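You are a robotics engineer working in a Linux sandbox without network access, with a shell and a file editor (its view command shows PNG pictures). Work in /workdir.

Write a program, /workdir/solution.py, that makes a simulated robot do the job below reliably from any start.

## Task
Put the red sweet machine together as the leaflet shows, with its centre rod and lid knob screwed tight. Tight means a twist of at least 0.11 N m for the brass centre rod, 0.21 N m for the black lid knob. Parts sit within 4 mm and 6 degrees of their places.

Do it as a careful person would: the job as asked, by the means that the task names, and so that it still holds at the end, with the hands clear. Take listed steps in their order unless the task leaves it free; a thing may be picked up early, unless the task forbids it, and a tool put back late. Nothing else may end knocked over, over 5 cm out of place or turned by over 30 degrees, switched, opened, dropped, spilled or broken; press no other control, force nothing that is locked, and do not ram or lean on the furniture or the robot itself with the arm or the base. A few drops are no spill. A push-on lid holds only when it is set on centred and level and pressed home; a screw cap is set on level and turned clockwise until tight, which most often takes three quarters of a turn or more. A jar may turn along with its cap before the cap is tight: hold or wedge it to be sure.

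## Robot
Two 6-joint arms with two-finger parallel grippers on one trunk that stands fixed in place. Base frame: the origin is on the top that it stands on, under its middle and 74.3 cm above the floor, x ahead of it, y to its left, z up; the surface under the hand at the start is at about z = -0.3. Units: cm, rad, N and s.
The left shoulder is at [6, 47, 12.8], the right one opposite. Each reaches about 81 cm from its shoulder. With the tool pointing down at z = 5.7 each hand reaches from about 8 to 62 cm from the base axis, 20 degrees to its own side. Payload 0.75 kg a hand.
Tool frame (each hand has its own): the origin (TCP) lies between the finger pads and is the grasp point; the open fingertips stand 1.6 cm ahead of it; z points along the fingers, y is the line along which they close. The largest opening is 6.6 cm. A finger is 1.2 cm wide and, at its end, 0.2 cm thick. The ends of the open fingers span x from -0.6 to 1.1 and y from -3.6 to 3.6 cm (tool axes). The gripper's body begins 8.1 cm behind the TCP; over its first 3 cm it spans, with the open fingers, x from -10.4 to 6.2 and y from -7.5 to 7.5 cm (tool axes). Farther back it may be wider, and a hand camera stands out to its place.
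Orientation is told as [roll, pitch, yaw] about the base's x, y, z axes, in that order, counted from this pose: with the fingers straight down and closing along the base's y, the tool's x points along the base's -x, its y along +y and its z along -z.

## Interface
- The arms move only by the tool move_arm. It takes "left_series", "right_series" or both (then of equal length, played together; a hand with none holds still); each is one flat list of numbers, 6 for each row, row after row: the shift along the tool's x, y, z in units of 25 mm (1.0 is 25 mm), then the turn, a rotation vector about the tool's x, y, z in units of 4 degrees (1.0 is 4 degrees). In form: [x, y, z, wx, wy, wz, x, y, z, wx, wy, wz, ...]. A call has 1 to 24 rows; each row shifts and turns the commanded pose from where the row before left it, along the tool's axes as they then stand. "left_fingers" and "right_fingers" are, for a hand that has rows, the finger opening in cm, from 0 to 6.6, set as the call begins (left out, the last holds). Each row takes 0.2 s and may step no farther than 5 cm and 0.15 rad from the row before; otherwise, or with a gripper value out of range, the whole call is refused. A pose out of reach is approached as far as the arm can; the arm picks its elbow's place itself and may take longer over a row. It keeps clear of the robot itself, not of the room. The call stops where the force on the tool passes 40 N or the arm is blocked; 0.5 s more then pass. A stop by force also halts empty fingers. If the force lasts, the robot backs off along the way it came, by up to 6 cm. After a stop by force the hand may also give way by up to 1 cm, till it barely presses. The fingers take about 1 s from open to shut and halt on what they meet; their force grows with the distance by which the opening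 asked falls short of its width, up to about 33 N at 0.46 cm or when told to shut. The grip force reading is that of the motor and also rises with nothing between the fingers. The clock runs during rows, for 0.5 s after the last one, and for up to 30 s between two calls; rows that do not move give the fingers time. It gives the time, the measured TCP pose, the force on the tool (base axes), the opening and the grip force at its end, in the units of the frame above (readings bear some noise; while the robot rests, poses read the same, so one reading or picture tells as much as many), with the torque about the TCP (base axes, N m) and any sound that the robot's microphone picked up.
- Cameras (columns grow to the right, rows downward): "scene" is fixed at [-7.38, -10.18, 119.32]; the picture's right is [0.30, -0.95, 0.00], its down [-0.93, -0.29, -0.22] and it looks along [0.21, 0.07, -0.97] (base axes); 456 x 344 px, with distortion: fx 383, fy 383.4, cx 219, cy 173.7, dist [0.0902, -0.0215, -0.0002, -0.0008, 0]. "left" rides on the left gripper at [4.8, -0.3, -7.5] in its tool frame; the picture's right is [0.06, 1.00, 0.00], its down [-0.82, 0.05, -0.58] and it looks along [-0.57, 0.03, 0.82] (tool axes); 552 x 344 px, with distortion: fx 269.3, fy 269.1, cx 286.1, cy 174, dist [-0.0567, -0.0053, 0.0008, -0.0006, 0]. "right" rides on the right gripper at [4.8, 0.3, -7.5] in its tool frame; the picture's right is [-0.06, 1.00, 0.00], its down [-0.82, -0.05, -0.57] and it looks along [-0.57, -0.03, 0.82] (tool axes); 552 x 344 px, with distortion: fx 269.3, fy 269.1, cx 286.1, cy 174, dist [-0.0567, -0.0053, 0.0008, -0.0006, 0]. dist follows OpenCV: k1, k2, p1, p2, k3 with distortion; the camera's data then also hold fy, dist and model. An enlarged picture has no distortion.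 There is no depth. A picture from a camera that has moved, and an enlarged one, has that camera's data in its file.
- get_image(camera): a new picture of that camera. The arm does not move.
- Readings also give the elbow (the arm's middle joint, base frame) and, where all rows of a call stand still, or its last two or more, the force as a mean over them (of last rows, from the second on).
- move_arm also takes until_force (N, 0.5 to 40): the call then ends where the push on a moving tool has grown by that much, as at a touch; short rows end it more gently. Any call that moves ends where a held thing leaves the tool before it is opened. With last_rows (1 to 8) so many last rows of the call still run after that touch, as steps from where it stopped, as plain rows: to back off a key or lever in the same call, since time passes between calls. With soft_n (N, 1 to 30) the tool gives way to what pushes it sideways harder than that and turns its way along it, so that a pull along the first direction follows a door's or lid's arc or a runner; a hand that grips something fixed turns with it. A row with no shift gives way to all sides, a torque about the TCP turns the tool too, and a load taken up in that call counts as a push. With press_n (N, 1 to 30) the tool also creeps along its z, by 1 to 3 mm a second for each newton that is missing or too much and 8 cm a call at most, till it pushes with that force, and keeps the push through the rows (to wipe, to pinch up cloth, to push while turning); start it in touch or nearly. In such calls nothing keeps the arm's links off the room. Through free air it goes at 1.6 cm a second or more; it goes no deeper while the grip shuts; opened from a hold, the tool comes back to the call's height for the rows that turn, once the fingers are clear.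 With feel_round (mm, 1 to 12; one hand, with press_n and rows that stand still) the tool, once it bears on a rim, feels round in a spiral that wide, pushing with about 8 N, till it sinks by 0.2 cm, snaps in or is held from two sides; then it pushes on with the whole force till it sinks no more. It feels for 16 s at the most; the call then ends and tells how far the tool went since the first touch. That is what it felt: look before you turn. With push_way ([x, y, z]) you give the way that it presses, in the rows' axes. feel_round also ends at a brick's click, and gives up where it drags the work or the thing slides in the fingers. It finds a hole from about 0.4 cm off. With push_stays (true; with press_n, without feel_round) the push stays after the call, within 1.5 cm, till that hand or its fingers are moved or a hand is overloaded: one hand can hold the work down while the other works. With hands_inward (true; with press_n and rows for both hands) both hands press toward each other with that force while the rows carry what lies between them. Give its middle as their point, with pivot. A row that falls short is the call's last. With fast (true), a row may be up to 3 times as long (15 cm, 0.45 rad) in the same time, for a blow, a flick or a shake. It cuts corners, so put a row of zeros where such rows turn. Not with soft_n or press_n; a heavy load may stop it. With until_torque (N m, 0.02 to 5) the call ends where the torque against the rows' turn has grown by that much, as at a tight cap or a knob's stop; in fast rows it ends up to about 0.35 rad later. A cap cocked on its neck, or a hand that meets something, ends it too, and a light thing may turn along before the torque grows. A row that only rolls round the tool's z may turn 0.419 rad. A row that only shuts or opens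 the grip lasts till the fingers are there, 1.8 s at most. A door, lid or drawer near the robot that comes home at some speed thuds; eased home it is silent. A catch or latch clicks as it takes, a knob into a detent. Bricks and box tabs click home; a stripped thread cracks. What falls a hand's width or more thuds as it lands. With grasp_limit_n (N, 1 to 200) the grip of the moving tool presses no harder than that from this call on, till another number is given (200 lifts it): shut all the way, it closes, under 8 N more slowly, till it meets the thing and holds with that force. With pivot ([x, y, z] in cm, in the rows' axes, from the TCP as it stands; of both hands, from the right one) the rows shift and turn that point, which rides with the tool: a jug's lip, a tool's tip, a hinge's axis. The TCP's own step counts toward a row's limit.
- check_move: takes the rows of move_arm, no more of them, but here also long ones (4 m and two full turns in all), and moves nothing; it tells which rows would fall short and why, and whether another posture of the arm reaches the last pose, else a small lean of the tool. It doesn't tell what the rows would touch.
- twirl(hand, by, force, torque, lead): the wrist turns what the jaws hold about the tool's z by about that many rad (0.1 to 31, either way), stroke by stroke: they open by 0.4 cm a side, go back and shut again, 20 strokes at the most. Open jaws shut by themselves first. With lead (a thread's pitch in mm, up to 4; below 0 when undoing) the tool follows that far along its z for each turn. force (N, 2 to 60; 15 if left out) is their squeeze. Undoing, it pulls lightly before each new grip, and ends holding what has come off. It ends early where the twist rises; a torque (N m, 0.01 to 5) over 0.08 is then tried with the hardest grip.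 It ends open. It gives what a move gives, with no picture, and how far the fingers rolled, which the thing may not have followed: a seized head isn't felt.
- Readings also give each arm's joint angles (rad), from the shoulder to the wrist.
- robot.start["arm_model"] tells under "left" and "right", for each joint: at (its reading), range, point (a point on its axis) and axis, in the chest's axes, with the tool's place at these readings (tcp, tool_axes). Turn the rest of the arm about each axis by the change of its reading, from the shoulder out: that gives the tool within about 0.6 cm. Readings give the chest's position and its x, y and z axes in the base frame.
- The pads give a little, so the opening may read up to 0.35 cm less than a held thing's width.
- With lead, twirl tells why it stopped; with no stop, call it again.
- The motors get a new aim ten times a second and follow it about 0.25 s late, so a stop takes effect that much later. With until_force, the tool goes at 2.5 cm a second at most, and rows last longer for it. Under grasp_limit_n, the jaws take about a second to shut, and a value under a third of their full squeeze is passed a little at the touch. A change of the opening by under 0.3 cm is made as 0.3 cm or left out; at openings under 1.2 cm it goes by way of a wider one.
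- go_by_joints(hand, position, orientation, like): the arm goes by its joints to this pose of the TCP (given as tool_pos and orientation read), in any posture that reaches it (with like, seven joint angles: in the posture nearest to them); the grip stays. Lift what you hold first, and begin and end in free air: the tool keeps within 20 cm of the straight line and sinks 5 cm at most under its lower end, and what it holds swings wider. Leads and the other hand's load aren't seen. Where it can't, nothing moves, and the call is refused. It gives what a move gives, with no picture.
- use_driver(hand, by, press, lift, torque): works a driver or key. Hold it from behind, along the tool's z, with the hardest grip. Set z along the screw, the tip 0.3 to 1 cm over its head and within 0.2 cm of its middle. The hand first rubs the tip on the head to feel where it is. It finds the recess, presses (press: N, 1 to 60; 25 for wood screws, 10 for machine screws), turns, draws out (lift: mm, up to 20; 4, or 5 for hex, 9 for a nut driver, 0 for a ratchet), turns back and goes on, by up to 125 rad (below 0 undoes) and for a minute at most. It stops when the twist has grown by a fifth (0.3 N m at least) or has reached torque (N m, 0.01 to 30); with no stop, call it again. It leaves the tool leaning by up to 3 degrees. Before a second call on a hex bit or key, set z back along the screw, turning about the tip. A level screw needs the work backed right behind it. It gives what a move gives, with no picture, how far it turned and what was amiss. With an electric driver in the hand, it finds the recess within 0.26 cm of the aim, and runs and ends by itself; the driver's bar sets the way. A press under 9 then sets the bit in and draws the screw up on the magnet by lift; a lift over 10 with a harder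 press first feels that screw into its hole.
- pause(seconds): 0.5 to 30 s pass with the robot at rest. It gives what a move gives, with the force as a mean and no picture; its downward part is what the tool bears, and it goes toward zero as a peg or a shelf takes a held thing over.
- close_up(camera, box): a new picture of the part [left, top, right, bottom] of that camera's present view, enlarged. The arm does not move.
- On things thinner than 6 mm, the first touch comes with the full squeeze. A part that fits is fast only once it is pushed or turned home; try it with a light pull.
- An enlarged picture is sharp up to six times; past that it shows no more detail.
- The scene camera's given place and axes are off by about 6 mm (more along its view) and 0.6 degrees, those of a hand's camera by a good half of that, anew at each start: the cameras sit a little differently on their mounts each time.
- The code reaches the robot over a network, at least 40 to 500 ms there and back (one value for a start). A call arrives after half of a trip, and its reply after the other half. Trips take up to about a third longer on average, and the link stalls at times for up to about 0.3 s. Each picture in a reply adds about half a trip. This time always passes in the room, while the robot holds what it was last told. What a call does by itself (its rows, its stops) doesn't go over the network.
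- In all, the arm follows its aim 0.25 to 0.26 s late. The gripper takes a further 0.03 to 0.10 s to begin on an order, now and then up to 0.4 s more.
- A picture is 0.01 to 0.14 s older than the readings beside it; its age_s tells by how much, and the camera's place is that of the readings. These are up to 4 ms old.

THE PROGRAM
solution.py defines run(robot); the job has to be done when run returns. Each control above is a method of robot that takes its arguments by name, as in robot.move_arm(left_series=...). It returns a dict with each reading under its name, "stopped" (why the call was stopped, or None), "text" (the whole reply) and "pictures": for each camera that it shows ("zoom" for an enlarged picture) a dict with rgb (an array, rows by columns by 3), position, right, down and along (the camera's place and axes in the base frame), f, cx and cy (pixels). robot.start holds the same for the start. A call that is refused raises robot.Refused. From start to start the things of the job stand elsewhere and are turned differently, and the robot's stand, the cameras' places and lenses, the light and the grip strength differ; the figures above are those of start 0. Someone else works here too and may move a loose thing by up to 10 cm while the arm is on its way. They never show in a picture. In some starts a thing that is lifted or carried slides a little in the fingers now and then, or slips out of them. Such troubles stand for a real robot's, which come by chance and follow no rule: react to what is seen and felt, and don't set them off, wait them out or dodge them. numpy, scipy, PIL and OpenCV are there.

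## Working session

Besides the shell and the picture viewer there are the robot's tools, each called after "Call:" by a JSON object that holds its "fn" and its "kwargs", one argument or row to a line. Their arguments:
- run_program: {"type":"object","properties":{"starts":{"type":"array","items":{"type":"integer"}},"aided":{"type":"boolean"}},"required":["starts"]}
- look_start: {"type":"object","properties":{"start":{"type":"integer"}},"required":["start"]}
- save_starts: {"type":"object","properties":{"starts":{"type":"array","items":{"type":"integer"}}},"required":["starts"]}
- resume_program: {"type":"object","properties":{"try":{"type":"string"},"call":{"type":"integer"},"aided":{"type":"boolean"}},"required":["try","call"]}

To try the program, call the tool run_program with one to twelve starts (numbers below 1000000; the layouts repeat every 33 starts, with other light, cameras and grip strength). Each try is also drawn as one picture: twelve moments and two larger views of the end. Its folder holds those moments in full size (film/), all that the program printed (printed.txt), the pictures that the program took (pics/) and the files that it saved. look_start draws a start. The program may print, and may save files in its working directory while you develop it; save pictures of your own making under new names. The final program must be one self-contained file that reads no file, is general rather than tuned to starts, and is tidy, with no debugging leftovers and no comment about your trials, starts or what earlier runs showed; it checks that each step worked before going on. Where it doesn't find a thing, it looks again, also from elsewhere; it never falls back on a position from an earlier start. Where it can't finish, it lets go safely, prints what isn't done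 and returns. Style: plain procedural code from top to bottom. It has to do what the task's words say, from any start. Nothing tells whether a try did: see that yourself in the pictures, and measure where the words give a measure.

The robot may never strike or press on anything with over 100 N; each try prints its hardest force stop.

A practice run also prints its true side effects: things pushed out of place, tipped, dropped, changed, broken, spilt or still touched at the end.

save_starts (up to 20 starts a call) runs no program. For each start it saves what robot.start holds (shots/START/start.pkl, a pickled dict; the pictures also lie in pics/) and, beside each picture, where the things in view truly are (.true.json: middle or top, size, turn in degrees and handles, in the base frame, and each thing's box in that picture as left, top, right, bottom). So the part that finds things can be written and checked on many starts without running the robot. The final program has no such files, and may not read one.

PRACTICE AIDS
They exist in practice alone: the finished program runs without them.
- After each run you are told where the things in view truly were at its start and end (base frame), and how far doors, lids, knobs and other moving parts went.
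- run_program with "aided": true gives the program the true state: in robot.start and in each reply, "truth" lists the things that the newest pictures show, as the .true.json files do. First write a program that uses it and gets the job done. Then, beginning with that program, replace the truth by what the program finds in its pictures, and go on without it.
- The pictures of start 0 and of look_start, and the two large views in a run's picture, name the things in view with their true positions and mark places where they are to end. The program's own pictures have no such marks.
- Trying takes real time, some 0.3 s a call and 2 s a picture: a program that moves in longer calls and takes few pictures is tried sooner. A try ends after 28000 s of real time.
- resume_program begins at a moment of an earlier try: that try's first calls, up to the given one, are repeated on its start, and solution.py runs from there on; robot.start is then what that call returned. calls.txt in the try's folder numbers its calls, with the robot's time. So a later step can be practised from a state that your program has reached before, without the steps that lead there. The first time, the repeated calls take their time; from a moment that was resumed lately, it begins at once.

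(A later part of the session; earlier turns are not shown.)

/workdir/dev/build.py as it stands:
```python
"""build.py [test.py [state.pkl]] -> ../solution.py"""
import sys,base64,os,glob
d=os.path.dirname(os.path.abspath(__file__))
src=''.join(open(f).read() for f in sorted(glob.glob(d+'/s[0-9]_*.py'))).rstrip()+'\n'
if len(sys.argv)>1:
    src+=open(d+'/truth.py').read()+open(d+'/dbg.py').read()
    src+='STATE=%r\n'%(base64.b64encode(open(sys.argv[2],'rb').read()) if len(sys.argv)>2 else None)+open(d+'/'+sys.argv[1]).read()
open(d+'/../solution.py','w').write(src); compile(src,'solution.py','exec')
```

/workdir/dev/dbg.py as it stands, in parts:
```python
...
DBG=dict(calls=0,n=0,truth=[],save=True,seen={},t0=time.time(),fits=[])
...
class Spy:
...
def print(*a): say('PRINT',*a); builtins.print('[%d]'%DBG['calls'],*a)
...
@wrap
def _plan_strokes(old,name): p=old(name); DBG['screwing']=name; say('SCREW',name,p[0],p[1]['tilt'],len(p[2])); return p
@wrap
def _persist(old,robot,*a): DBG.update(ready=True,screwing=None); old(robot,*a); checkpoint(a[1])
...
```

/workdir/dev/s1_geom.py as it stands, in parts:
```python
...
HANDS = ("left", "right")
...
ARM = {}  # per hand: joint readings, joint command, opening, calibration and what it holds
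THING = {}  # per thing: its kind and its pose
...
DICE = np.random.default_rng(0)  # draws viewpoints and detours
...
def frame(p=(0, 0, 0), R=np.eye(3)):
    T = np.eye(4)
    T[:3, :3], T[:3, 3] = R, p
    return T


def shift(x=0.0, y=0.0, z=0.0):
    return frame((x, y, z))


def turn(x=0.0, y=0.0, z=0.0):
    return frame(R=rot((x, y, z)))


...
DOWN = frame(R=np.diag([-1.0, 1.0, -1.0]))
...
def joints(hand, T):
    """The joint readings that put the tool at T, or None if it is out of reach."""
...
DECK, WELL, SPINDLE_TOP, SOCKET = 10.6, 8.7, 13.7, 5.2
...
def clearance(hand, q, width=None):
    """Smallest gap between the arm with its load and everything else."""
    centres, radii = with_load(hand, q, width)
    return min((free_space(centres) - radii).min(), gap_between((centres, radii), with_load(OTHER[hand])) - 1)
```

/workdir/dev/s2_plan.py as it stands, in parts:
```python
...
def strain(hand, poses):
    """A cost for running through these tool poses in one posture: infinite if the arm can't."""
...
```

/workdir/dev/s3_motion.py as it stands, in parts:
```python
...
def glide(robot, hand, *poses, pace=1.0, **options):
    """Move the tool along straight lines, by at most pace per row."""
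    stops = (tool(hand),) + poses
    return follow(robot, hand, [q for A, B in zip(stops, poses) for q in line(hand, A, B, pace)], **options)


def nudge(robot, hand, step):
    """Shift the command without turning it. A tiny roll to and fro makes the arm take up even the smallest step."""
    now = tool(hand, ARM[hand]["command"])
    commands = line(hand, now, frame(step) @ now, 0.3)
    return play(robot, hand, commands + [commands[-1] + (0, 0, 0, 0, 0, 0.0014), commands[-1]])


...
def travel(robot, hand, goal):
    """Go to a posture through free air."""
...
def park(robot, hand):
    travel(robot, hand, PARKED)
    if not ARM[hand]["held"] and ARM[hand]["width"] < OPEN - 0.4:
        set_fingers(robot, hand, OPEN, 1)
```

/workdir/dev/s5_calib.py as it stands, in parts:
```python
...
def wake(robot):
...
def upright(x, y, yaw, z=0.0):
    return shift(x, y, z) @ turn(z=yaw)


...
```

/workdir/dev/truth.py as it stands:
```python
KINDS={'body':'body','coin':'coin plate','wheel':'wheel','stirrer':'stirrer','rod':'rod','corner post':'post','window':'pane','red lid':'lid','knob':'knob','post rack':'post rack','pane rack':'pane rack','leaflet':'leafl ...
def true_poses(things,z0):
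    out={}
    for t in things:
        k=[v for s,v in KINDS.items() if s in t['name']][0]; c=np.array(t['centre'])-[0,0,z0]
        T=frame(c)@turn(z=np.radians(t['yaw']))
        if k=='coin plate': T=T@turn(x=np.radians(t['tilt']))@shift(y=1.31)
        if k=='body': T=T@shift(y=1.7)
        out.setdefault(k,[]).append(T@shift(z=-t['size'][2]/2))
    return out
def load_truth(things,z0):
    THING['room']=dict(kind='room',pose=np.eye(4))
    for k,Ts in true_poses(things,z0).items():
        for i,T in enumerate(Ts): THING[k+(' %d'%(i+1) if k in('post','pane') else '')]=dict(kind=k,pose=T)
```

```bash
cd /workdir; ls runs/030_start7 | grep -v "^[od][0-9]" | tr '\n' ' '; grep -v "  low" runs/030_start7/log.txt | grep -v "stroke\|BODY MOVED" | sed 's/bo:[0-9./]* //g; s/TRUE \[[^]]*\]//' | cut -c1-170 | awk 'NR>3' | grep -v "^.[0-9]*. look"
```

```text
calls.txt film film.png log.txt pics printed.txt solution.py state_1080.pkl state_1130.pkl state_1180.pkl state_1260.pkl state_243.pkl state_299.pkl state_352.pkl state_402.pkl state_487.pkl state_538.pkl state_587.pkl state_636.pkl state_684.pkl state_75.pkl state_750.pkl state_820.pkl state_988.pkl [87]   settled (-0.04 -0.11 0.00|-0.3 -0.5 0.1)
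[88]   width 5.89
[100] hold coin plate co:0.82/90 co:0.82/90 (0.05 0.07 -0.10|1.0 0.2 -0.6)  yaw 0 tilt 2  err [ 0.1  -0.02  0.15]
[173] PRINT Trying again: the coin plate doesn't go into its seat
[188] hold coin plate co:0.84/113 co:0.84/113 (-0.04 -0.03 -0.03|0.5 -0.4 -0.1)  yaw -1 tilt 2  err [-0.02 -0.05  0.13]
[243] inspect coin plate co:0.88/88 (0.12 -0.03 -1.73|1.3 0.2 -0.9)  yaw -1 tilt 1  err [0.1  0.01 0.09]
[243]   off goal (0.06 0.06 0.07|1.4 0.1 -0.6)
[243] CHECKPOINT coin plate t=0 real=363
[243] PICK wheel right tilt 8 [0.  0.  1.8]
[256]   settled (0.05 -0.01 0.11|0.0 0.5 0.5)
[257]   width 2.29
[269] hold wheel wh:0.60/274 wh:0.60/274 (-0.03 0.05 0.03|0.3 -0.3 0.5)  yaw 0 tilt 1  err [ 0.06 -0.    0.27]
[299] inspect wheel wh:0.57/170 (-0.01 0.04 -0.03|-0.1 0.1 0.1)  yaw 0 tilt 0  err [0.03 0.02 0.23]
[299]   off goal (-0.09 0.02 0.18|-0.3 0.6 -0.0)
[299] CHECKPOINT wheel t=0 real=453
[301] PICK stirrer left tilt 16 [0.   0.   0.96]
[309]   settled (0.02 0.02 0.05|0.1 0.1 -0.1)
[310]   width 2.29
[323] hold stirrer st:0.66/222 st:0.64/218 (-0.04 0.05 -0.05|-0.4 -0.4 0.5)  yaw -90 tilt 0  err [-0.04 -0.02  0.12]
[352] inspect stirrer st:0.66/203 (0.01 0.03 -0.06|-0.7 -0.3 -0.7)  yaw -91 tilt 0  err [-0.03 -0.05  0.15]
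[352]   off goal (-0.05 -0.03 0.10|0.4 0.1 -0.5)
[352] CHECKPOINT stirrer t=0 real=553
[353] PICK rod right tilt 0 [0.  0.  6.5]
[366]   settled (0.01 -0.06 -0.05|0.6 0.0 -0.0)
[367]   width 1.91
[378] hold rod ro:0.71/263 ro:0.71/263 (0.02 -0.02 -0.01|1.3 -0.4 -0.1)  yaw 0 tilt 1  err [ 0.01 -0.04  0.16]
[402] inspect rod ro:0.73/235 (0.07 -0.01 -0.00|-0.4 -1.1 -0.1)  yaw -2 tilt 0  err [ 0.07 -0.01  0.12]
[402]   off goal (0.04 0.01 0.07|0.2 0.1 0.0)
[402] CHECKPOINT rod t=0 real=635
[402] SCREW rod right 0 58
[487] CHECKPOINT rod t=898 real=914
[487] PICK post 1 right tilt 0 [0.  0.  9.5]
[497]   settled (0.09 -0.04 0.05|-0.3 -0.2 -0.2)
[498]   width 1.51
[510] hold post 1 po:0.84/223 po:0.84/223 (0.01 -0.03 0.06|0.0 -0.2 -0.3)  yaw 0 tilt 1  err [ 0.01 -0.03  0.19]
[538] inspect post 1 po:0.83/202 (-0.01 0.09 -0.03|-0.6 -0.9 0.0)  yaw 0 tilt 0  err [-0.03  0.07  0.14]
[538]   off goal (0.01 0.05 0.09|0.0 0.1 0.1)
[538] CHECKPOINT post t=0 real=1018
[538] PICK post 2 right tilt 0 [0.  0.  9.5]
[547]   settled (0.08 -0.10 -0.03|-0.1 -0.1 0.1)
[548]   width 1.51
[560] hold post 2 po:0.85/231 po:0.85/229 (-0.04 0.06 -0.01|1.2 0.5 0.3)  yaw 0 tilt 1  err [0.01 0.03 0.12]
[587] inspect post 2 po:0.89/216 (0.23 -0.25 0.07|0.3 -0.3 -0.6)  yaw -1 tilt 0  err [-0.05  0.06  0.18]
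[587]   off goal (0.01 0.01 0.13|0.2 -0.0 -0.6)
[587] CHECKPOINT post t=0 real=1120
[587] PICK post 3 right tilt 0 [0.  0.  9.5]
[596]   settled (-0.04 -0.08 -0.03|0.1 0.1 0.1)
[597]   width 1.54
[609] hold post 3 po:0.90/283 po:0.90/283 (-0.08 -0.03 0.02|0.7 0.7 -0.4)  yaw -1 tilt 1  err [ 0.02 -0.06  0.1 ]
[636] inspect post 3 po:0.92/222 (-0.06 0.00 0.01|-0.3 -1.0 0.7)  yaw 0 tilt 0  err [0.01 0.01 0.17]
[636]   off goal (0.03 -0.04 0.12|-0.1 -0.1 0.8)
[636] CHECKPOINT post t=0 real=1211
[636] PICK post 4 right tilt 0 [0.  0.  9.5]
[645]   settled (-0.01 -0.06 0.05|0.2 -0.0 -0.0)
[646]   width 1.54
[657] hold post 4 po:0.82/260 po:0.82/260 (0.04 0.02 -0.04|0.4 0.2 -0.2)  yaw -1 tilt 0  err [ 0.07 -0.02  0.04]
[684] inspect post 4 po:0.87/211 (0.03 -0.06 0.09|0.1 -0.8 0.0)  yaw 0 tilt 0  err [0.08 0.02 0.19]
[684]   off goal (-0.00 0.05 0.14|0.1 0.0 -0.0)
[684] CHECKPOINT post t=0 real=1313
[684] PICK pane 1 right tilt 45 [0.  0.  9.8]
[694]   settled (-0.07 0.00 0.03|-0.4 0.1 0.2)
[695]   width 0.2
[707] hold pane 1 pa:0.75/146 pa:0.69/134 (0.08 -0.02 0.16|-0.1 -1.2 -0.5)  yaw -90 tilt 2  err [-0.05 -0.05  0.16]
[750] inspect pane 1 pa:0.92/72 (-0.01 -0.47 -0.19|2.8 -0.6 0.6)  yaw -90 tilt 0  err [-0.15 -0.    0.02]
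[750]   off goal (0.00 -0.10 -0.08|0.7 0.3 0.5)
[750] CHECKPOINT pane t=0 real=1514
[751] PICK pane 2 left tilt -45 [-2.   0.   8.6]
[760]   settled (-0.00 0.03 0.00|-0.2 -0.2 -0.2)
[761]   width 0.17
[773] hold pane 2 pa:0.72/151 pa:0.72/151 (-0.05 -0.09 0.07|1.0 -0.1 -0.2)  yaw 179 tilt 0  err [-0.04 -0.02  0.18]
[820] inspect pane 2 pa:0.69/47 (-0.02 -0.01 -0.01|0.3 -1.9 1.1)  yaw -180 tilt 0  err [ 0.05 -0.12  0.09]
[820]   off goal (0.00 -0.02 -0.01|-0.3 -0.2 0.8)
[820] CHECKPOINT pane t=0 real=1735
[821] PICK pane 3 left tilt 35 [0.  0.  9.8]
[829]   settled (0.06 0.01 -0.02|0.0 0.1 0.1)
[830]   width 0.2
[842] hold pane 3 pa:0.56/126 pa:0.66/149 (0.07 0.03 0.34|0.3 -0.3 -0.1)  yaw -1 tilt 1  err [ 0.12 -0.05  0.26]
[929] PRINT Trying again: the pane 3 doesn't go into its seat
[944] hold pane 3 pa:0.61/130 pa:0.71/159 (-0.38 0.05 -0.62|0.6 3.8 0.3)  yaw 0 tilt 3  err [0.03 0.02 0.16]
[988] inspect pane 3 pa:0.91/77 (0.16 0.08 -0.14|-0.7 2.0 0.2)  yaw 0 tilt 0  err [ 0.09 -0.03  0.15]
[988]   off goal (0.00 -0.03 0.05|-0.0 0.1 0.5)
[988] CHECKPOINT pane t=0 real=2238
[988] PICK pane 4 left tilt -35 [-2.  0.  7.]
[1002]   settled (-0.20 0.26 0.16|-0.7 -0.1 -0.7)
[1003]   width 0.17
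[1005] PICK pane 4 right tilt -25 [0.  0.  9.8]
[1020]   settled (-0.09 0.14 0.25|0.3 -0.0 0.1)
[1021]   width 0.17
[1036] hold pane 4 pa:0.72/225 pa:0.72/225 (-0.08 -0.05 0.00|0.1 0.3 -0.1)  yaw -90 tilt 0  err [-0.1  -0.    0.17]
[1080] inspect pane 4 pa:0.63/49 (0.03 -0.24 -0.13|1.3 -1.8 2.0)  yaw -90 tilt 0  err [-0.    0.14  0.05]
[1080]   off goal (0.00 -0.02 -0.05|-0.1 -0.8 1.5)
[1080] CHECKPOINT pane t=0 real=2449
[1080] PICK lid right tilt 0 [0.   0.   2.05]
[1089]   settled (0.04 -0.00 -0.02|0.5 0.0 0.3)
[1090]   width 3.54
[1101] hold lid li:0.65/183 li:0.64/182 (0.04 0.02 -0.02|0.4 0.3 0.6)  yaw 0 tilt 1  err [ 0.   -0.02  0.14]
[1130] inspect lid li:0.75/209 (-0.08 0.03 -0.00|-0.1 -0.9 0.0)  yaw 0 tilt 0  err [ 0.03 -0.04  0.2 ]
[1130]   off goal (0.02 -0.04 -0.05|0.1 -0.0 -0.0)
[1130] CHECKPOINT lid t=0 real=2542
[1130] PICK knob right tilt 0 [0.  0.  0.9]
[1143]   settled (-0.10 0.22 0.06|-0.9 -0.5 -0.2)
[1144]   width 3.1
[1156] hold knob li:0.65/110 li:0.63/106 li:0.64/108 li:0.64/109 li:0.53/90 li:0.50/84 li:0.79/49 kn:0.69/56 kn:0.74/59 (-0.01 -0.00 0.09|-0.6 -0.7 0.0)  yaw -60 tilt 1  
[1180] inspect knob li:0.76/110 li:0.68/97 li:0.68/97 li:0.72/89 li:0.65/79 li:0.66/80 kn:0.79/71 (-0.02 -0.00 0.04|0.3 -0.5 0.1)  yaw -61 tilt 0  err [0.03 0.01 0.17]
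[1180]   off goal (-0.01 0.01 0.12|-0.6 0.9 -0.0)
[1180] CHECKPOINT knob t=0 real=2636
[1180] SCREW knob right 0 57
[1260] CHECKPOINT knob t=2284 real=3006
[1260] PRINT The sweet machine is assembled.
```

View /workdir/runs/030_start7/film.png

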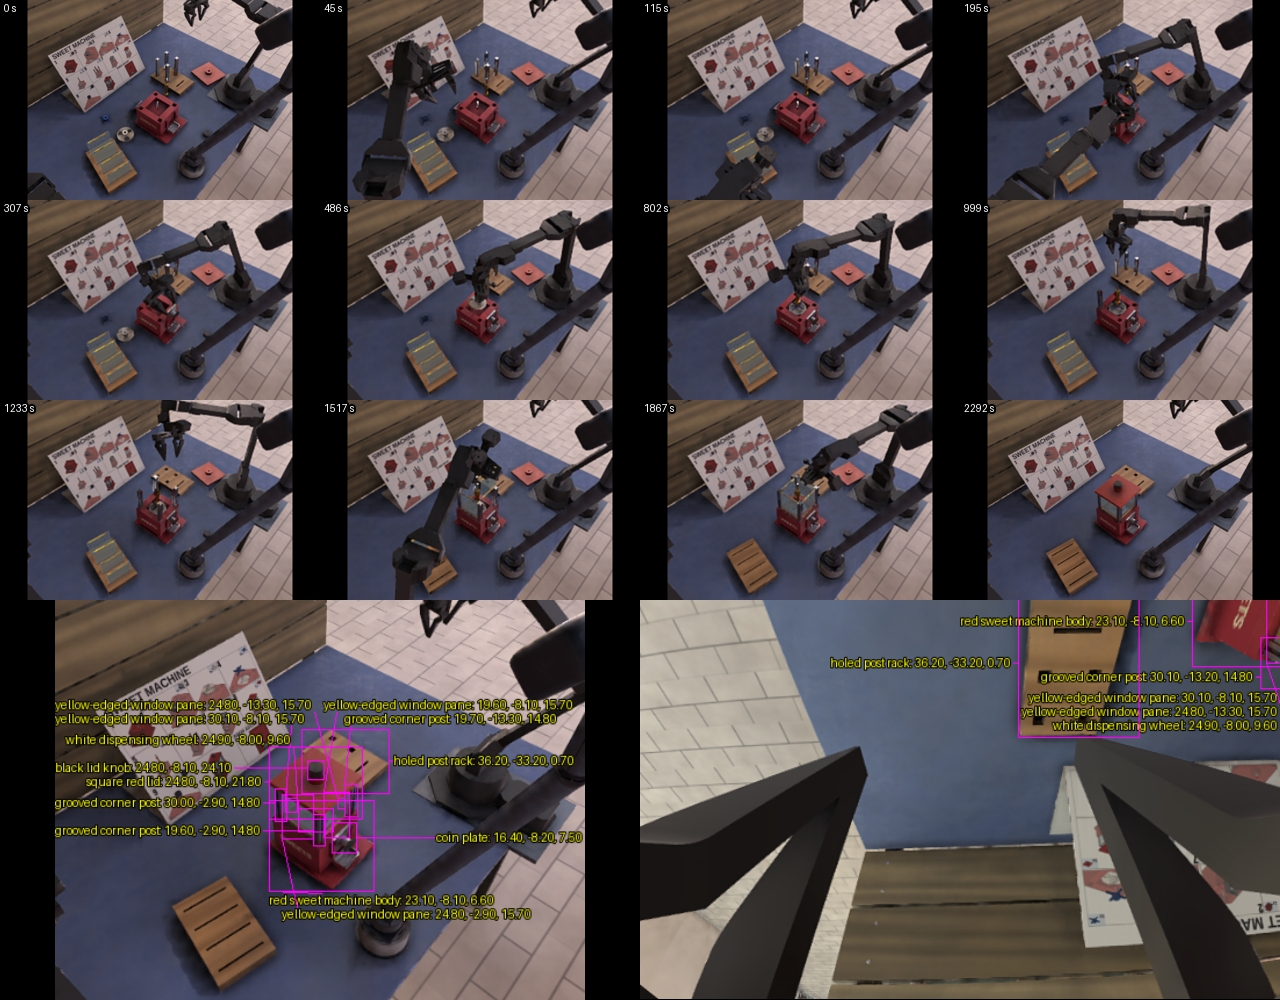

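```bash
cd /workdir && sel(){ awk -F'[][]' -v a=$2 -v b=$3 '$2>=a && $2<=b' runs/030_start$1/log.txt; }; sel 7 100 236 | grep low | cut -c1-260 | head -14; echo; for s in 7 23 12; do echo == $s; grep "stroke\|SCREW" runs/030_start$s/log.txt | sed 's/stopped in row/row/; s/(.* hand): //' | cut -c1-200 | head -24; done
```

```text
[106]   low (3 7 6.10|0)(-12 19 5.88|2)(-3 11 5.59|2)(-1 6 5.31|2)(-3 9 5.06|2)
[112]   low (-3 -19 4.91|2)(0 -25 4.68|2)(3 -22 4.51|1)(0 -19 4.47|4)(-1 -15 4.45|6)(-3 -15 4.46|10)
[118]   low (-12 10 6.33|2)(-6 2 5.97|1)(0 0 5.74|1)(5 -4 5.35|1)(-2 -1 5.22|2)
[124]   low (1 -30 4.86|0)(6 -17 4.62|-0)(5 -15 4.49|-0)(1 -11 4.47|2)(0 -7 4.46|6)(-3 -5 4.44|8)
[130]   low (-8 10 6.32|1)(-7 9 6.02|1)(-3 6 5.81|2)(-1 1 5.55|2)(5 -6 5.19|2)
[135]   low (11 -33 4.82|-2)(10 -32 4.50|-2)(3 -27 4.47|1)(-14 -19 4.44|2)(-16 -14 4.43|5)
[142]   low (-9 14 6.42|2)(1 2 6.01|2)(5 -7 5.74|2)(0 -7 5.60|1)(-7 0 5.45|3)(-1 -7 5.00|1)
[147]   low (1 -35 4.77|1)(5 -30 4.48|1)(2 -25 4.45|0)(2 -23 4.45|5)(2 -24 4.45|9)
[154]   low (-10 2 6.15|1)(0 -4 5.84|1)(-2 1 5.69|-1)(-1 3 5.62|3)(1 -3 5.26|1)(-5 1 5.17|2)
[159]   low (-3 -26 4.95|2)(2 -23 4.74|1)(3 -20 4.46|2)(3 -19 4.45|4)(3 -16 4.44|8)
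[166]   low (-9 2 6.54|2)(-13 3 6.29|2)(0 -5 5.94|1)(4 -7 5.65|1)(-1 -2 5.37|3)(0 -5 5.10|2)
[172]   low (0 -33 4.93|2)(8 -18 4.53|-0)(8 -15 4.47|1)(3 -13 4.45|4)(2 -12 4.45|5)(0 -7 4.44|8)
[196]   low (7 4 6.73|3)(2 7 6.45|2)(2 3 6.08|2)(3 4 5.81|1)(-2 8 5.56|1)(-2 6 5.28|0)(-3 5 5.09|2)
[201]   low (2 -24 4.78|3)(3 -23 4.49|2)(1 -22 4.48|4)(2 -22 4.47|5)(2 -18 4.46|9)

== 7
[402] SCREW rod right 0 58
[417]   stroke 5.69 None [-0.2, 0.12, 0.03] [3.4, 7.7, 6.5] 1.91 [([23.4, -8.4, 6.6], -87.0), ([25.1, -8.3, 18.8], -89.0)]
[429]   stroke 5.69 None [-0.01, -0.31, 0.04] [1.7, 4.8, 0.9] 1.91 [([23.4, -8.4, 6.6], -87.0), ([25.1, -8.3, 18.6], -54.0)]
[443]   stroke 5.69 None [0.12, 0.04, 0.04] [-6.2, -11.0, -1.3] 1.91 [([23.4, -8.4, 6.6], -87.0), ([25.1, -8.3, 18.5], -19.0)]
[457]   stroke 5.70 None [-0.22, 0.31, 0.0] [2.5, 4.9, 7.4] 1.91 [([23.4, -8.4, 6.6], -87.0), ([25.1, -8.3, 18.4], 15.0)]
[470]   stroke 2.90 row 8 the torque grew by the amount asked; th [-0.02, -0.01, -0.2] [-0.7, -2.1, 0.0] 1.91 [([23.4, -8.4, 6.6], -87.0), ([25.1, -8.3, 18.3], 49.0)]
[482]   stroke 0.05 row 4 the torque grew by the amount asked; th [-0.06, -0.06, -0.21] [-2.3, 0.2, 1.8] 1.91 [([23.4, -8.4, 6.6], -87.0), ([25.1, -8.3, 18.3], -99.0)]
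[1180] SCREW knob right 0 57
[1192]   stroke 5.60 None [-0.18, 0.11, 0.07] [0.4, 2.0, 3.0] 2.96 [([23.4, -8.4, 6.6], -87.0), ([25.1, -8.3, 24.6], -148.0)]
[1205]   stroke 5.60 None [-0.12, -0.04, 0.05] [3.2, 6.1, 3.3] 3.04 [([23.4, -8.4, 6.6], -87.0), ([25.1, -8.3, 24.5], -111.0)]
[1213]   stroke 5.59 None [-0.32, -0.19, 0.01] [7.2, 15.8, 6.2] 2.93 [([23.4, -8.4, 6.6], -87.0), ([25.1, -8.3, 24.4], -70.0)]
[1221]   stroke 5.60 None [-0.2, 0.05, 0.04] [4.7, 11.3, 2.2] 2.96 [([23.4, -8.4, 6.6], -87.0), ([25.1, -8.3, 24.3], -28.0)]
[1231]   stroke 3.77 row 16 the torque grew by the amount asked; t [-0.1, -0.02, -0.2] [0.2, -1.9, -0.8] 2.93 [([23.4, -8.4, 6.6], -87.0), ([25.1, -8.3, 24.2], 17.0)]
[1244]   stroke 2.71 row 6 the torque grew by the amount asked; th [0.25, -0.01, -0.13] [-2.0, -2.6, 0.8] 2.96 [([23.4, -8.4, 6.6], -87.0), ([25.1, -8.3, 24.1], 168.0)]
[1255]   stroke 0.05 row 3 the torque grew by the amount asked; th [0.15, -0.12, -0.28] [-1.5, -1.2, -0.5] 3.07 [([23.1, -8.1, 6.6], -90.0), ([24.8, -8.1, 24.1], 82.0)]
== 23
[299] SCREW rod left 8 58
[314]   stroke 5.71 None [-0.08, 0.16, 0.02] [-4.1, 9.0, 1.6] 1.91 [([26.1, 2.4, 6.1], -96.0), ([27.8, 2.2, 18.3], -97.0)]
[328]   stroke 5.70 None [-0.16, -0.06, 0.06] [-7.0, 13.4, -0.4] 1.91 [([26.1, 2.4, 6.1], -96.0), ([27.8, 2.2, 18.2], -62.0)]
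[338]   stroke 5.71 None [-0.3, -0.12, 0.02] [-7.8, 16.1, -1.1] 1.91 [([26.1, 2.4, 6.1], -96.0), ([27.8, 2.2, 18.1], -27.0)]
[352]   stroke 5.71 None [-0.35, -0.1, 0.05] [-9.1, 15.7, -3.3] 1.91 [([26.1, 2.4, 6.1], -96.0), ([27.8, 2.2, 18.0], 8.0)]
[366]   stroke 5.70 None [-0.42, -0.01, 0.1] [-0.2, 5.0, -5.8] 1.24 [([26.1, 2.4, 6.1], -96.0), ([27.8, 2.2, 17.9], 41.0)]
[380]   stroke 5.70 None [0.21, 0.21, 0.13] [6.2, -12.4, 10.3] 1.92 [([26.1, 2.4, 6.1], -96.0), ([27.8, 2.2, 17.8], -97.0)]
[389]   stroke 5.43 row 9 the held thing left the tool; the comman [0.59, 0.14, 0.11] [7.7, -14.4, 4.1] 0.0 [([26.1, 2.4, 6.1], -96.0), ([27.8, 2.2, 17.8], -97.0)]
[403]   stroke 5.64 row 11 the held thing left the tool; the comma [0.29, 0.02, 0.03] [5.6, -11.6, 0.8] 0.0 [([26.6, 3.0, 6.1], -92.0), ([28.3, 2.9, 17.8], -93.0)]
[414]   stroke 5.70 None [-0.38, -0.05, 0.18] [-2.5, 4.1, 0.7] 1.47 [([26.6, 3.0, 6.1], -92.0), ([28.3, 2.9, 17.8], -93.0)]
[422] SCREW rod left -8 58
[436]   stroke 5.63 None [0.27, 0.07, 0.16] [6.1, -12.0, 3.8] 1.91 [([26.6, 3.0, 6.1], -92.0), ([28.3, 2.9, 17.8], -93.0)]
[450]   stroke 5.64 None [0.23, 0.06, 0.17] [6.2, -13.3, 3.4] 1.92 [([26.6, 3.0, 6.1], -92.0), ([28.3, 2.9, 17.8], -93.0)]
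[460]   stroke 5.63 None [0.31, 0.02, 0.22] [5.6, -12.2, 4.0] 1.92 [([26.6, 3.0, 6.1], -92.0), ([28.3, 2.9, 17.8], -93.0)]
[470]   stroke 5.63 None [0.1, -0.08, 0.18] [4.2, -8.9, 1.1] 1.91 [([26.6, 3.0, 6.1], -92.0), ([28.3, 2.9, 17.8], -93.0)]
[479]   stroke 5.63 None [0.19, -0.06, 0.19] [5.0, -10.4, 3.1] 1.92 [([26.6, 3.0, 6.1], -92.0), ([28.3, 2.9, 17.8], -93.0)]
[488]   stroke 5.63 None [0.1, -0.06, 0.22] [4.7, -10.6, 2.4] 1.92 [([26.6, 3.0, 6.1], -92.0), ([28.3, 2.9, 17.8], -93.0)]
[497]   stroke 5.63 None [0.17, -0.02, 0.2] [4.7, -10.3, 3.1] 1.92 [([26.6, 3.0, 6.1], -92.0), ([28.3, 2.9, 17.8], -93.0)]
[510]   stroke 5.63 None [0.08, -0.12, 0.19] [3.3, -6.6, 1.1] 1.92 [([26.6, 3.0, 6.1], -92.0), ([28.3, 2.9, 17.8], -93.0)]
[524]   stroke 5.62 None [0.21, 0.05, 0.21] [6.1, -12.7, 3.3] 1.92 [([26.6, 3.0, 6.1], -92.0), ([28.3, 2.9, 17.8], -93.0)]
[532] SCREW rod left 0 57
[547]   stroke 5.18 row 7 the torque grew by the amount asked; the [0.31, 0.13, -0.17] [-1.1, 3.3, -1.8] 1.43 [([26.6, 3.0, 6.1], -92.0), ([28.3, 2.9, 17.8], -93.0)]
[560]   stroke 5.57 None [0.09, 0.03, 0.18] [1.2, -2.8, 2.7] 1.92 [([26.6, 3.0, 6.1], -92.0), ([28.3, 2.9, 17.8], -93.0)]
[572]   stroke 2.69 row 5 the held thing left the tool; the comman [-0.32, -0.09, 0.04] [-4.3, 9.4, -1.2] 0.0 [([26.6, 3.0, 6.1], -92.0), ([28.3, 2.9, 17.8], -93.0)]
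== 12
[295] SCREW rod left 0 57
[307]   stroke 5.60 None [0.13, 0.14, 0.03] [2.3, -2.6, 5.7] 1.89 [([25.7, 13.4, 6.2], -97.0), ([27.4, 13.2, 18.4], -96.0)]
[317]   stroke 5.60 None [0.03, 0.22, 0.06] [6.6, -7.8, -1.3] 1.89 [([25.7, 13.4, 6.2], -97.0), ([27.4, 13.2, 18.3], -56.0)]
[325]   stroke 5.59 None [0.11, 0.2, 0.04] [2.5, -4.6, -2.8] 1.93 [([25.7, 13.4, 6.2], -97.0), ([27.4, 13.2, 18.2], -16.0)]
[337]   stroke 5.60 None [0.22, 0.23, 0.06] [1.4, -1.0, 4.0] 1.93 [([25.7, 13.4, 6.2], -97.0), ([27.4, 13.2, 18.1], 25.0)]
[345]   stroke 2.84 row 6 the torque grew by the amount asked; the [-0.3, 0.05, -0.24] [-0.4, 2.2, 0.6] 1.89 [([25.7, 13.4, 6.2], -97.0), ([27.4, 13.2, 18.0], 64.0)]
[356]   stroke 5.58 None [0.27, 0.39, 0.17] [16.0, -16.6, 5.4] 0.84 [([25.7, 13.4, 6.2], -97.0), ([27.4, 13.2, 17.9], -97.0)]
[366]   stroke 5.56 None [0.08, 0.25, 0.33] [11.5, -14.4, 4.3] 1.5 [([25.7, 13.4, 6.2], -98.0), ([27.4, 13.2, 17.9], -97.0)]
[379]   stroke 5.57 None [0.14, 0.26, 0.29] [-1.4, 1.8, 1.4] 1.93 [([25.7, 13.4, 6.2], -98.0), ([27.4, 13.2, 17.9], -97.0)]
[387]   stroke 5.57 None [-0.01, -0.06, 0.29] [0.1, -1.4, 2.6] 1.93 [([25.7, 13.4, 6.2], -98.0), ([27.4, 13.2, 17.9], -97.0)]
[395]   stroke 5.58 None [0.12, 0.04, 0.28] [-0.4, -2.5, 2.8] 1.93 [([25.7, 13.4, 6.2], -98.0), ([27.4, 13.2, 17.9], -97.0)]
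[403] SCREW rod left 0 57
[415]   stroke 5.58 None [0.06, 0.07, 0.19] [14.1, -13.5, 1.7] 0.98 [([25.7, 13.4, 6.2], -98.0), ([27.4, 13.2, 17.9], -97.0)]
[423]   stroke 5.57 None [0.13, 0.2, 0.26] [1.6, -2.6, 5.0] 1.93 [([25.7, 13.5, 6.2], -97.0), ([27.3, 13.3, 17.9], -97.0)]
[431]   stroke 3.25 row 10 the held thing left the tool; the comma [-0.32, -0.2, -0.04] [-1.7, 5.1, 1.7] 0.0 [([25.7, 13.5, 6.2], -97.0), ([27.3, 13.3, 17.9], -97.0)]
[447] SCREW rod left 0 58
[455] SCREW rod left 0 58
[463] SCREW rod left 0 58
[471] SCREW rod left 0 58
[479] SCREW rod left 0 58
[487] SCREW rod left 0 58
[495] SCREW rod left 0 58
[503] SCREW rod left 0 58
```

```bash
cd /workdir && sel(){ awk -F'[][]' -v a=$2 -v b=$3 '$2>=a && $2<=b' runs/030_start$1/log.txt; }; sel 7 202 236 | grep low | cut -c1-200 | tail -5|head -3; echo; sel 7 708 745 | grep low | cut -c1-330; sel 7 843 985 | grep low | cut -c1-200 | awk 'NR%2==0'; sel 7 1102 1175 | grep low | cut -c1-260
```

```text
[214]   low (9 -16 4.86|2)(2 -11 4.65|2)(-2 -7 4.47|2)(-2 -7 4.47|5)(-4 -3 4.42|7)(-7 -1 4.41|10)
[221]   low (1 -10 6.11|-1)(-2 -5 6.03|0)(-1 -6 5.81|1)(-5 -3 5.65|0)(-11 0 5.46|2)(4 -4 5.08|1)
[229]   low (6 -23 4.87|1)(11 -9 4.63|0)(10 -6 4.43|0)(5 -8 4.24|-0)(-3 -8 4.07|1)(-6 -8 3.87|2)(-7 -7 3.83|4)(-8 -7 3.59|3)

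[709]   low (12 3 11.66|6)
[718]   low (10 -5 11.55|6)(11 -8 11.21|8)(1 -2 10.97|-0)(0 0 10.77|5)(1 2 10.65|6)(0 -1 10.46|6)(-1 6 10.28|4)(0 -5 10.19|5)(-1 0 9.84|4)
[735]   low (2 5 9.34|5)(0 13 8.69|4)(2 19 8.07|3)(0 21 7.57|3)(2 17 6.90|3)(3 19 6.38|3)(7 18 5.84|3)(7 18 5.41|3)(6 20 4.68|3)(6 25 4.16|4)(3 29 3.54|2)(2 26 3.12|2)(5 28 2.41|0)(1 25 1.96|2)(-1 23 1.60|3)(-3 20 1.17|3)(6 21 0.63|3)
[740]   low (12 21 0.48|3)(11 17 0.26|3)(8 15 0.12|4)(3 10 0.12|6)(-1 4 0.10|10)
[852]   low (-10 14 11.41|9)(-11 6 11.20|9)(-6 1 11.06|8)(-6 0 10.85|9)(1 0 10.65|8)(1 0 10.46|8)(-6 1 10.22|8)(-4 0 9.92|8)
[878]   low (9 -9 0.85|7)(17 -7 0.81|12)
[885]   low (-9 7 11.58|5)(6 10 11.58|9)(2 -3 11.62|12)
[896]   low (2 0 11.59|10)(-1 0 11.64|10)(-1 0 11.66|11)(-12 0 11.67|11)(1 0 11.68|13)(6 0 11.70|9)(9 1 11.69|9)(-1 0 11.71|13)
[907]   low (-13 -1 11.54|8)(0 -1 11.56|11)(1 -2 11.58|11)(8 -1 11.60|12)(-4 -4 11.60|6)(-3 -3 11.61|9)(4 -4 11.62|12)(2 -4 11.58|10)
[918]   low (-6 4 11.47|10)(-3 6 11.49|10)(-5 10 11.52|3)(3 9 11.55|12)(6 10 11.57|12)(-1 4 11.60|10)(-6 1 11.60|13)(-5 0 11.61|14)
[928]   low (-7 7 11.48|6)(3 9 11.48|10)(1 10 11.49|11)(-1 5 11.53|11)(-2 0 11.55|9)(0 1 11.56|12)(1 2 11.55|14)
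[954]   low (-6 9 11.39|8)(-4 -2 11.06|8)(2 0 11.09|6)(-4 -1 10.76|8)(-2 0 10.51|8)(0 0 10.29|8)(3 6 10.11|8)(4 3 9.92|8)
[978]   low (-22 -3 0.53|2)(-22 0 0.27|4)(-21 0 0.17|6)(-18 -5 0.20|6)(-18 -7 0.21|4)(-12 -7 0.20|8)(-8 -1 0.20|8)(4 -2 0.19|10)
[1102]   low 
[1108]   low (-30 10 3.64|-1)(-27 12 3.60|6)(-19 13 3.42|5)(-17 10 3.28|5)(-14 8 3.14|2)(-18 9 2.82|4)
[1112]   low (-9 4 2.51|5)(-9 4 1.67|5)(-4 3 1.09|5)(-5 0 0.56|4)
[1119]   low (-8 4 0.35|3)(-2 1 0.07|4)(0 0 0.01|3)(-2 0 -0.04|4)(0 0 -0.04|6)(-1 0 -0.05|9)(-2 0 -0.06|10)
[1157]   low 
[1170]   low (11 -5 1.28|7)(13 -1 1.05|7)(3 -1 0.85|6)(0 0 0.57|7)(0 3 0.52|6)(-2 0 0.32|6)(2 0 0.12|7)(1 0 0.12|9)(1 0 0.11|9)(1 0 0.11|11)(0 0 0.10|13)(1 0 0.10|10)(1 0 0.10|14)
```

```bash
cd /workdir && sel(){ awk -F'[][]' -v a=$2 -v b=$3 '$2>=a && $2<=b' runs/030_start$1/log.txt; }; (sel 23 596 612; sel 23 755 765; sel 23 1115 1210) | sed 's/bo:[0-9./]* //g' | cut -c1-330; sel 12 432 452 | cut -c1-150
```

```text
[601]   settled (-0.02 0.04 -0.07|0.6 -0.2 0.1)
[602]   width 1.54
[608] hold post 1 (0.06 -0.03 0.00|-0.0 -0.0 0.0) TRUE [ 5.23  5.08 17.75] yaw -179 tilt 1  err [-0.04  0.    0.02]
[608] PRINT Trying again: no clear way for the left arm
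[758] inspect post 3 po:0.92/223 (0.28 -0.07 -0.38|0.0 0.4 -0.4) TRUE [-5.22 -5.17 15.15] yaw -180 tilt 0  err [-0.   -0.01  0.1 ]
[758]   off goal (0.01 -0.03 0.15|-0.0 0.1 -0.3)
[758] CHECKPOINT post t=0 real=2252
[758] PICK post 4 right tilt 0 [0.  0.  9.5]
[760] look post 4 po:0.96/119 po:0.95/118 (1.39 0.74 -0.08|-1.1 2.1 8.7) TRUE [27.95 10.38  7.05] yaw 16 tilt 0  err [ 1.12  1.27 -0.08]
[763] look post 4 po:0.55/124 po:0.09/9 (-0.00 -0.00 0.00|0.0 -0.0 -0.0) TRUE [27.95 10.38  7.05] yaw 16 tilt 0  err [ 1.12  1.27 -0.08]
[763] PRINT Trying again: the post 4 isn't where it was
[1121] inspect pane 3 pa:0.86/99 (0.04 0.24 -0.27|-0.7 0.6 -0.1) TRUE [ 0.01 -5.21 15.95] yaw 0 tilt 0  err [-0.    0.    0.15]
[1121]   off goal (-0.00 -0.01 0.05|0.0 0.0 -0.2)
[1121] CHECKPOINT pane t=0 real=3421
[1121] PICK pane 4 left tilt 8 [0.  0.  8.6]
[1123] look pane 4 pa:0.75/77 pa:0.78/80 (0.96 -0.25 0.06|-1.9 0.0 0.6) TRUE [-31.48  10.5    6.05] yaw 9 tilt 2  err [ 0.99 -0.19  0.06]
[1126] look pane 4 pa:0.55/100 pa:0.30/25 (-0.00 -0.00 0.00|0.0 -0.0 -0.0) TRUE [-31.48  10.5    6.05] yaw 9 tilt 2  err [ 0.99 -0.19  0.06]
[1126] PRINT Trying again: the pane 4 isn't where it was
[1140] LOST pane 4 [41.63 32.7   0.  ] [{'name': 'yellow-edged window pane', 'centre': [28.5, -2.0, 15.2], 'size': [9.5, 0.3, 10.9], 'yaw': 176.0, 'tilt': 0, 'foot_top_z': [9.8, 20.7]}, {'name': 'yellow-edged window pane', 'centre': [34.0, 2.9, 15.2], 'size': [9.5, 0.3, 10.9], 'yaw': -94.0, 'tilt': 0, 'foot_top_z': [9.8, 20.7]},
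[1140] PICK pane 4 left tilt 8 [0.  0.  8.6]
[1142] look pane 4 pa:0.63/40 pa:0.63/40 (0.07 0.16 -0.02|-1.3 0.3 0.0) TRUE [-31.48  10.5    6.05] yaw 9 tilt 2  err [ 0.04  0.17 -0.02]
[1145] look pane 4 pa:0.74/112 pa:0.88/78 (0.03 -0.05 -0.02|-1.1 0.2 -0.2) TRUE [-31.48  10.5    6.05] yaw 9 tilt 2  err [ 0.07  0.12 -0.04]
[1151]   settled (0.00 -0.08 -0.00|1.0 0.3 -0.6)
[1152]   width 0.2
[1163] hold pane 4 pa:0.82/240 pa:0.80/236 (0.06 -0.04 0.25|-0.2 -0.7 0.3) TRUE [-5.4  -0.77 27.25] yaw 90 tilt 1  err [0.02 0.05 0.07]
[1164]   low 
[1167]   low (-64 39 10.54|11)(-62 35 10.54|8)(-57 34 10.52|14)
[1168]   low 
[1172]   low (-40 45 10.20|6)(-40 41 10.21|9)(-41 45 10.22|10)(-38 43 10.22|13)
[1187]   low (-14 52 9.67|13)(26 76 9.25|14)(58 93 8.90|11)(106 114 8.34|15)(148 138 7.71|10)(175 163 7.04|10)(200 177 6.39|12)(222 197 5.53|11)(236 199 4.96|10)(246 212 4.15|8)(248 220 3.38|6)(242 230 2.60|5)(236 237 2.02|5)(242 227 1.62|7)(-48 71 0.61|1)
[1192]   low (-58 89 0.32|3)(-54 91 0.13|2)(-63 94 -0.25|2)(-59 93 -0.42|3)(-58 93 -0.64|3)
[1202] inspect pane 4 pa:0.22/16 (0.00 0.00 0.00|0.0 0.0 0.0) TRUE [-6.2  -3.15 15.25] yaw -35 tilt 90  err [0.12 2.6  0.18]
[1202]   off goal (0.00 -0.01 -0.20|0.1 0.1 0.7)
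[1202] PRINT Trying again: the pane 4 isn't in its place
[436] BODY MOVED (-1.85 2.16 0.00|0.0 0.0 -8.4)
[442] STOP stopped in row 1 (left hand): the force on the tool passed its limit at 40 N (the readings are from after the stop); the commanded pose is 
[442] PRINT Trying again: the left arm stopped: stopped in row 1 (left hand): the force on the tool passed its limit at 40 N (the readings are from af
[447] SCREW rod left 0 58
[450] STOP stopped in row 10 (left hand): the force on the tool passed its limit at 50 N (the readings are from after the stop); the commanded pose is
[450] PRINT Trying again: the left arm stopped: stopped in row 10 (left hand): the force on the tool passed its limit at 50 N (the readings are from a
```

```bash
cd /workdir/dev
python3 - <<'E'
s=open('dbg.py').read()
s=s.replace('''@wrap
def _plan_strokes''','''MOT=open('motion.txt','w')
@wrap
def _play(old,robot,hand,commands,**o):
    a=ARM[hand]; q0=a['q']; r=old(robot,hand,commands,**o)
    builtins.print(DBG['calls'],HANDS.index(hand),int('aim' in DBG),int(bool(a['held'])),*np.round(np.r_[a['command'],a['q'],q0,a['way'],r[hand+'_wrist_force'],r[hand+'_wrist_torque']],4),file=MOT,flush=True); return r
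@wrap
def _plan_strokes''')
open('dbg.py','w').write(s)
E
cat > e9.py <<'E'
def run(robot):
    robot=Spy(robot); wake(robot)
    THING['leaflet']=dict(kind='leaflet',pose=upright(57,0,-np.pi/2))
    for h in HANDS: park(robot,h)
    for h in HANDS:
        n=0
        while n<22:
            T=frame(DICE.uniform((5,-50,24),(48,50,38)))@turn(z=DICE.uniform(-3.2,3.2))@turn(y=DICE.uniform(-.9,.9))@DOWN
            if strain(h,[T,shift(z=-2)@T])==np.inf or clearance(h,joints(h,T))<5 or (n%2 and joints(h,T)[2]>1): continue
            n+=1; travel(robot,h,joints(h,T))
            glide(robot,h,shift(z=-2)@T,pace=.3); glide(robot,h,T,pace=.3); glide(robot,h,shift(z=-.4)@T,pace=.3)
            for i in range(2): nudge(robot,h,(0,0,-.3))
        park(robot,h)
E
python3 build.py e9.py
```

```text
(no output)
```

Call:
{"fn": "run_program", "kwargs": {
  "starts": [7,23,12],
  "aided": true
}}

```text
start 7: the program ran to its end; ended at 588 s after 291 calls; force stops 0; side effects: none; picture: runs/031_start7/film.png
truly, at the start (base frame, cm): red sweet machine body middle [23.4, -8.4, 6.6], turned -87.0 degrees; grooved corner post middle [36.9, -29.7, 6.7], turned -92.0 degrees; grooved corner post middle [43.6, -29.9, 6.7], turned -92.0 degrees; grooved corner post middle [36.8, -36.7, 6.7], turned -92.0 degrees; grooved corner post middle [43.5, -36.9, 6.7], turned -92.0 degrees; yellow-edged window pane middle [17.3, 22.7, 5.8], turned -104.0 degrees; yellow-edged window pane middle [22.1, 21.5, 5.8], turned -104.0 degrees; yellow-edged window pane middle [27.4, 20.3, 5.8], turned -104.0 degrees; yellow-edged window pane middle [32.3, 19.1, 5.8], turned -104.0 degrees; coin plate middle [36.9, -7.0, 1.2], turned -84.0 degrees; white dispensing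 wheel middle [30.8, 7.1, 0.9], turned -90.0 degrees; blue stirrer middle [44.1, 6.8, 0.4], turned -161.0 degrees; square red lid middle [24.5, -49.9, 1.1], turned 76.0 degrees; brass centre rod middle [32.2, -23.2, 5.7], turned -60.0 degrees; black lid knob middle [3.6, -16.7, 0.6], turned -143.0 degrees; holed post rack middle [36.3, -33.2, 0.7], turned -92.0 degrees
truly, at the end (base frame, cm): red sweet machine body middle [23.4, -8.4, 6.6], turned -87.0 degrees; grooved corner post middle [36.9, -29.7, 6.7], turned -92.0 degrees; grooved corner post middle [43.6, -29.9, 6.7], turned -92.0 degrees; grooved corner post middle [36.8, -36.7, 6.7], turned -92.0 degrees; grooved corner post middle [43.5, -36.9, 6.7], turned -92.0 degrees; yellow-edged window pane middle [17.3, 22.7, 5.8], turned -104.0 degrees; yellow-edged window pane middle [22.1, 21.5, 5.8], turned -104.0 degrees; yellow-edged window pane middle [27.4, 20.3, 5.8], turned -104.0 degrees; yellow-edged window pane middle [32.3, 19.1, 5.8], turned -104.0 degrees; coin plate middle [36.9, -7.0, 1.2], turned -84.0 degrees; white dispensing wheel middle [30.8, 7.1, 0.9], turned -90.0 degrees; blue stirrer middle [44.1, 6.8, 0.4], turned -161.0 degrees; square red lid middle [24.5, -49.9, 1.1], turned 76.0 degrees; brass centre rod middle [32.2, -23.2, 5.7], turned -60.0 degrees; black lid knob middle [3.6, -16.7, 0.6], turned -143.0 degrees; holed post rack middle [36.3, -33.2, 0.7], turned -92.0 degrees

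start 23: the program ran to its end; ended at 714 s after 291 calls; force stops 0; side effects: none; picture: runs/031_start23/film.png
truly, at the start (base frame, cm): red sweet machine body middle [26.1, 2.4, 6.1], turned -96.0 degrees; grooved corner post middle [28.9, -19.9, 6.3], turned -79.0 degrees; grooved corner post middle [35.5, -18.7, 6.3], turned -79.0 degrees; grooved corner post middle [30.2, -26.8, 6.3], turned -79.0 degrees; grooved corner post middle [36.8, -25.6, 6.3], turned -79.0 degrees; yellow-edged window pane middle [26.6, 32.6, 5.3], turned -86.0 degrees; yellow-edged window pane middle [31.6, 32.9, 5.3], turned -86.0 degrees; yellow-edged window pane middle [37.0, 33.3, 5.3], turned -86.0 degrees; yellow-edged window pane middle [42.0, 33.6, 5.3], turned -86.0 degrees; coin plate middle [47.6, -19.1, 0.7], turned 117.0 degrees; white dispensing wheel middle [24.7, 17.2, 0.5], turned -98.0 degrees; blue stirrer middle [41.1, 20.1, 0.0], turned -100.0 degrees; square red lid middle [40.8, -43.7, 0.7], turned 91.0 degrees; brass centre rod middle [39.7, -5.8, 5.3], turned -55.0 degrees; black lid knob middle [21.0, -11.3, 0.2], turned 36.0 degrees; holed post rack middle [29.0, -23.5, 0.3], turned -79.0 degrees
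truly, at the end (base frame, cm): red sweet machine body middle [26.1, 2.4, 6.1], turned -96.0 degrees; grooved corner post middle [28.9, -19.9, 6.3], turned -79.0 degrees; grooved corner post middle [35.5, -18.7, 6.3], turned -79.0 degrees; grooved corner post middle [30.2, -26.8, 6.3], turned -79.0 degrees; grooved corner post middle [36.8, -25.6, 6.3], turned -79.0 degrees; yellow-edged window pane middle [26.6, 32.6, 5.3], turned -86.0 degrees; yellow-edged window pane middle [31.6, 32.9, 5.3], turned -86.0 degrees; yellow-edged window pane middle [37.0, 33.3, 5.3], turned -86.0 degrees; yellow-edged window pane middle [42.0, 33.6, 5.3], turned -86.0 degrees; coin plate middle [47.6, -19.1, 0.7], turned 117.0 degrees; white dispensing wheel middle [24.7, 17.2, 0.5], turned -98.0 degrees; blue stirrer middle [41.1, 20.1, 0.0], turned -100.0 degrees; square red lid middle [40.8, -43.7, 0.7], turned 91.0 degrees; brass centre rod middle [39.7, -5.8, 5.3], turned -55.0 degrees; black lid knob middle [21.0, -11.3, 0.2], turned 36.0 degrees; slotted pane rack middle [34.3, 33.1, 0.6], turned -86.0 degrees

start 12: the program ran to its end; ended at 621 s after 291 calls; force stops 0; side effects: none; picture: runs/031_start12/film.png
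truly, at the start (base frame, cm): red sweet machine body middle [25.7, 13.4, 6.2], turned -97.0 degrees; grooved corner post middle [34.9, -11.4, 6.4], turned -98.0 degrees; grooved corner post middle [41.6, -12.4, 6.4], turned -98.0 degrees; grooved corner post middle [33.9, -18.3, 6.4], turned -98.0 degrees; grooved corner post middle [40.5, -19.3, 6.4], turned -98.0 degrees; yellow-edged window pane middle [26.1, 33.1, 5.4], turned -104.0 degrees; yellow-edged window pane middle [30.9, 31.8, 5.4], turned -104.0 degrees; yellow-edged window pane middle [36.1, 30.5, 5.4], turned -104.0 degrees; yellow-edged window pane middle [41.0, 29.2, 5.4], turned -104.0 degrees; coin plate middle [6.5, 10.4, 0.8], turned 149.0 degrees; white dispensing wheel middle [43.2, 13.8, 0.6], turned -8.0 degrees; blue stirrer middle [3.1, 26.4, 0.1], turned 110.0 degrees; square red lid middle [7.0, -27.7, 0.8], turned 174.0 degrees; brass centre rod middle [31.1, -3.2, 5.4], turned -60.0 degrees; black lid knob middle [35.3, -30.2, 0.3], turned -110.0 degrees; holed post rack middle [33.9, -14.8, 0.4], turned -98.0 degrees
truly, at the end (base frame, cm): red sweet machine body middle [25.7, 13.4, 6.2], turned -97.0 degrees; grooved corner post middle [34.9, -11.4, 6.4], turned -98.0 degrees; grooved corner post middle [41.6, -12.4, 6.4], turned -98.0 degrees; grooved corner post middle [33.9, -18.3, 6.4], turned -98.0 degrees; grooved corner post middle [40.5, -19.3, 6.4], turned -98.0 degrees; yellow-edged window pane middle [26.1, 33.1, 5.4], turned -104.0 degrees; yellow-edged window pane middle [30.9, 31.8, 5.4], turned -104.0 degrees; yellow-edged window pane middle [36.1, 30.5, 5.4], turned -104.0 degrees; yellow-edged window pane middle [41.0, 29.2, 5.4], turned -104.0 degrees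; coin plate middle [6.5, 10.4, 0.8], turned 149.0 degrees; white dispensing wheel middle [43.2, 13.8, 0.6], turned -8.0 degrees; blue stirrer middle [3.1, 26.4, 0.1], turned 110.0 degrees; square red lid middle [7.0, -27.7, 0.8], turned 174.0 degrees; brass centre rod middle [31.1, -3.2, 5.4], turned -60.0 degrees; black lid knob middle [35.3, -30.2, 0.3], turned -110.0 degrees; slotted pane rack middle [33.5, 31.1, 0.7], turned -104.0 degrees
```

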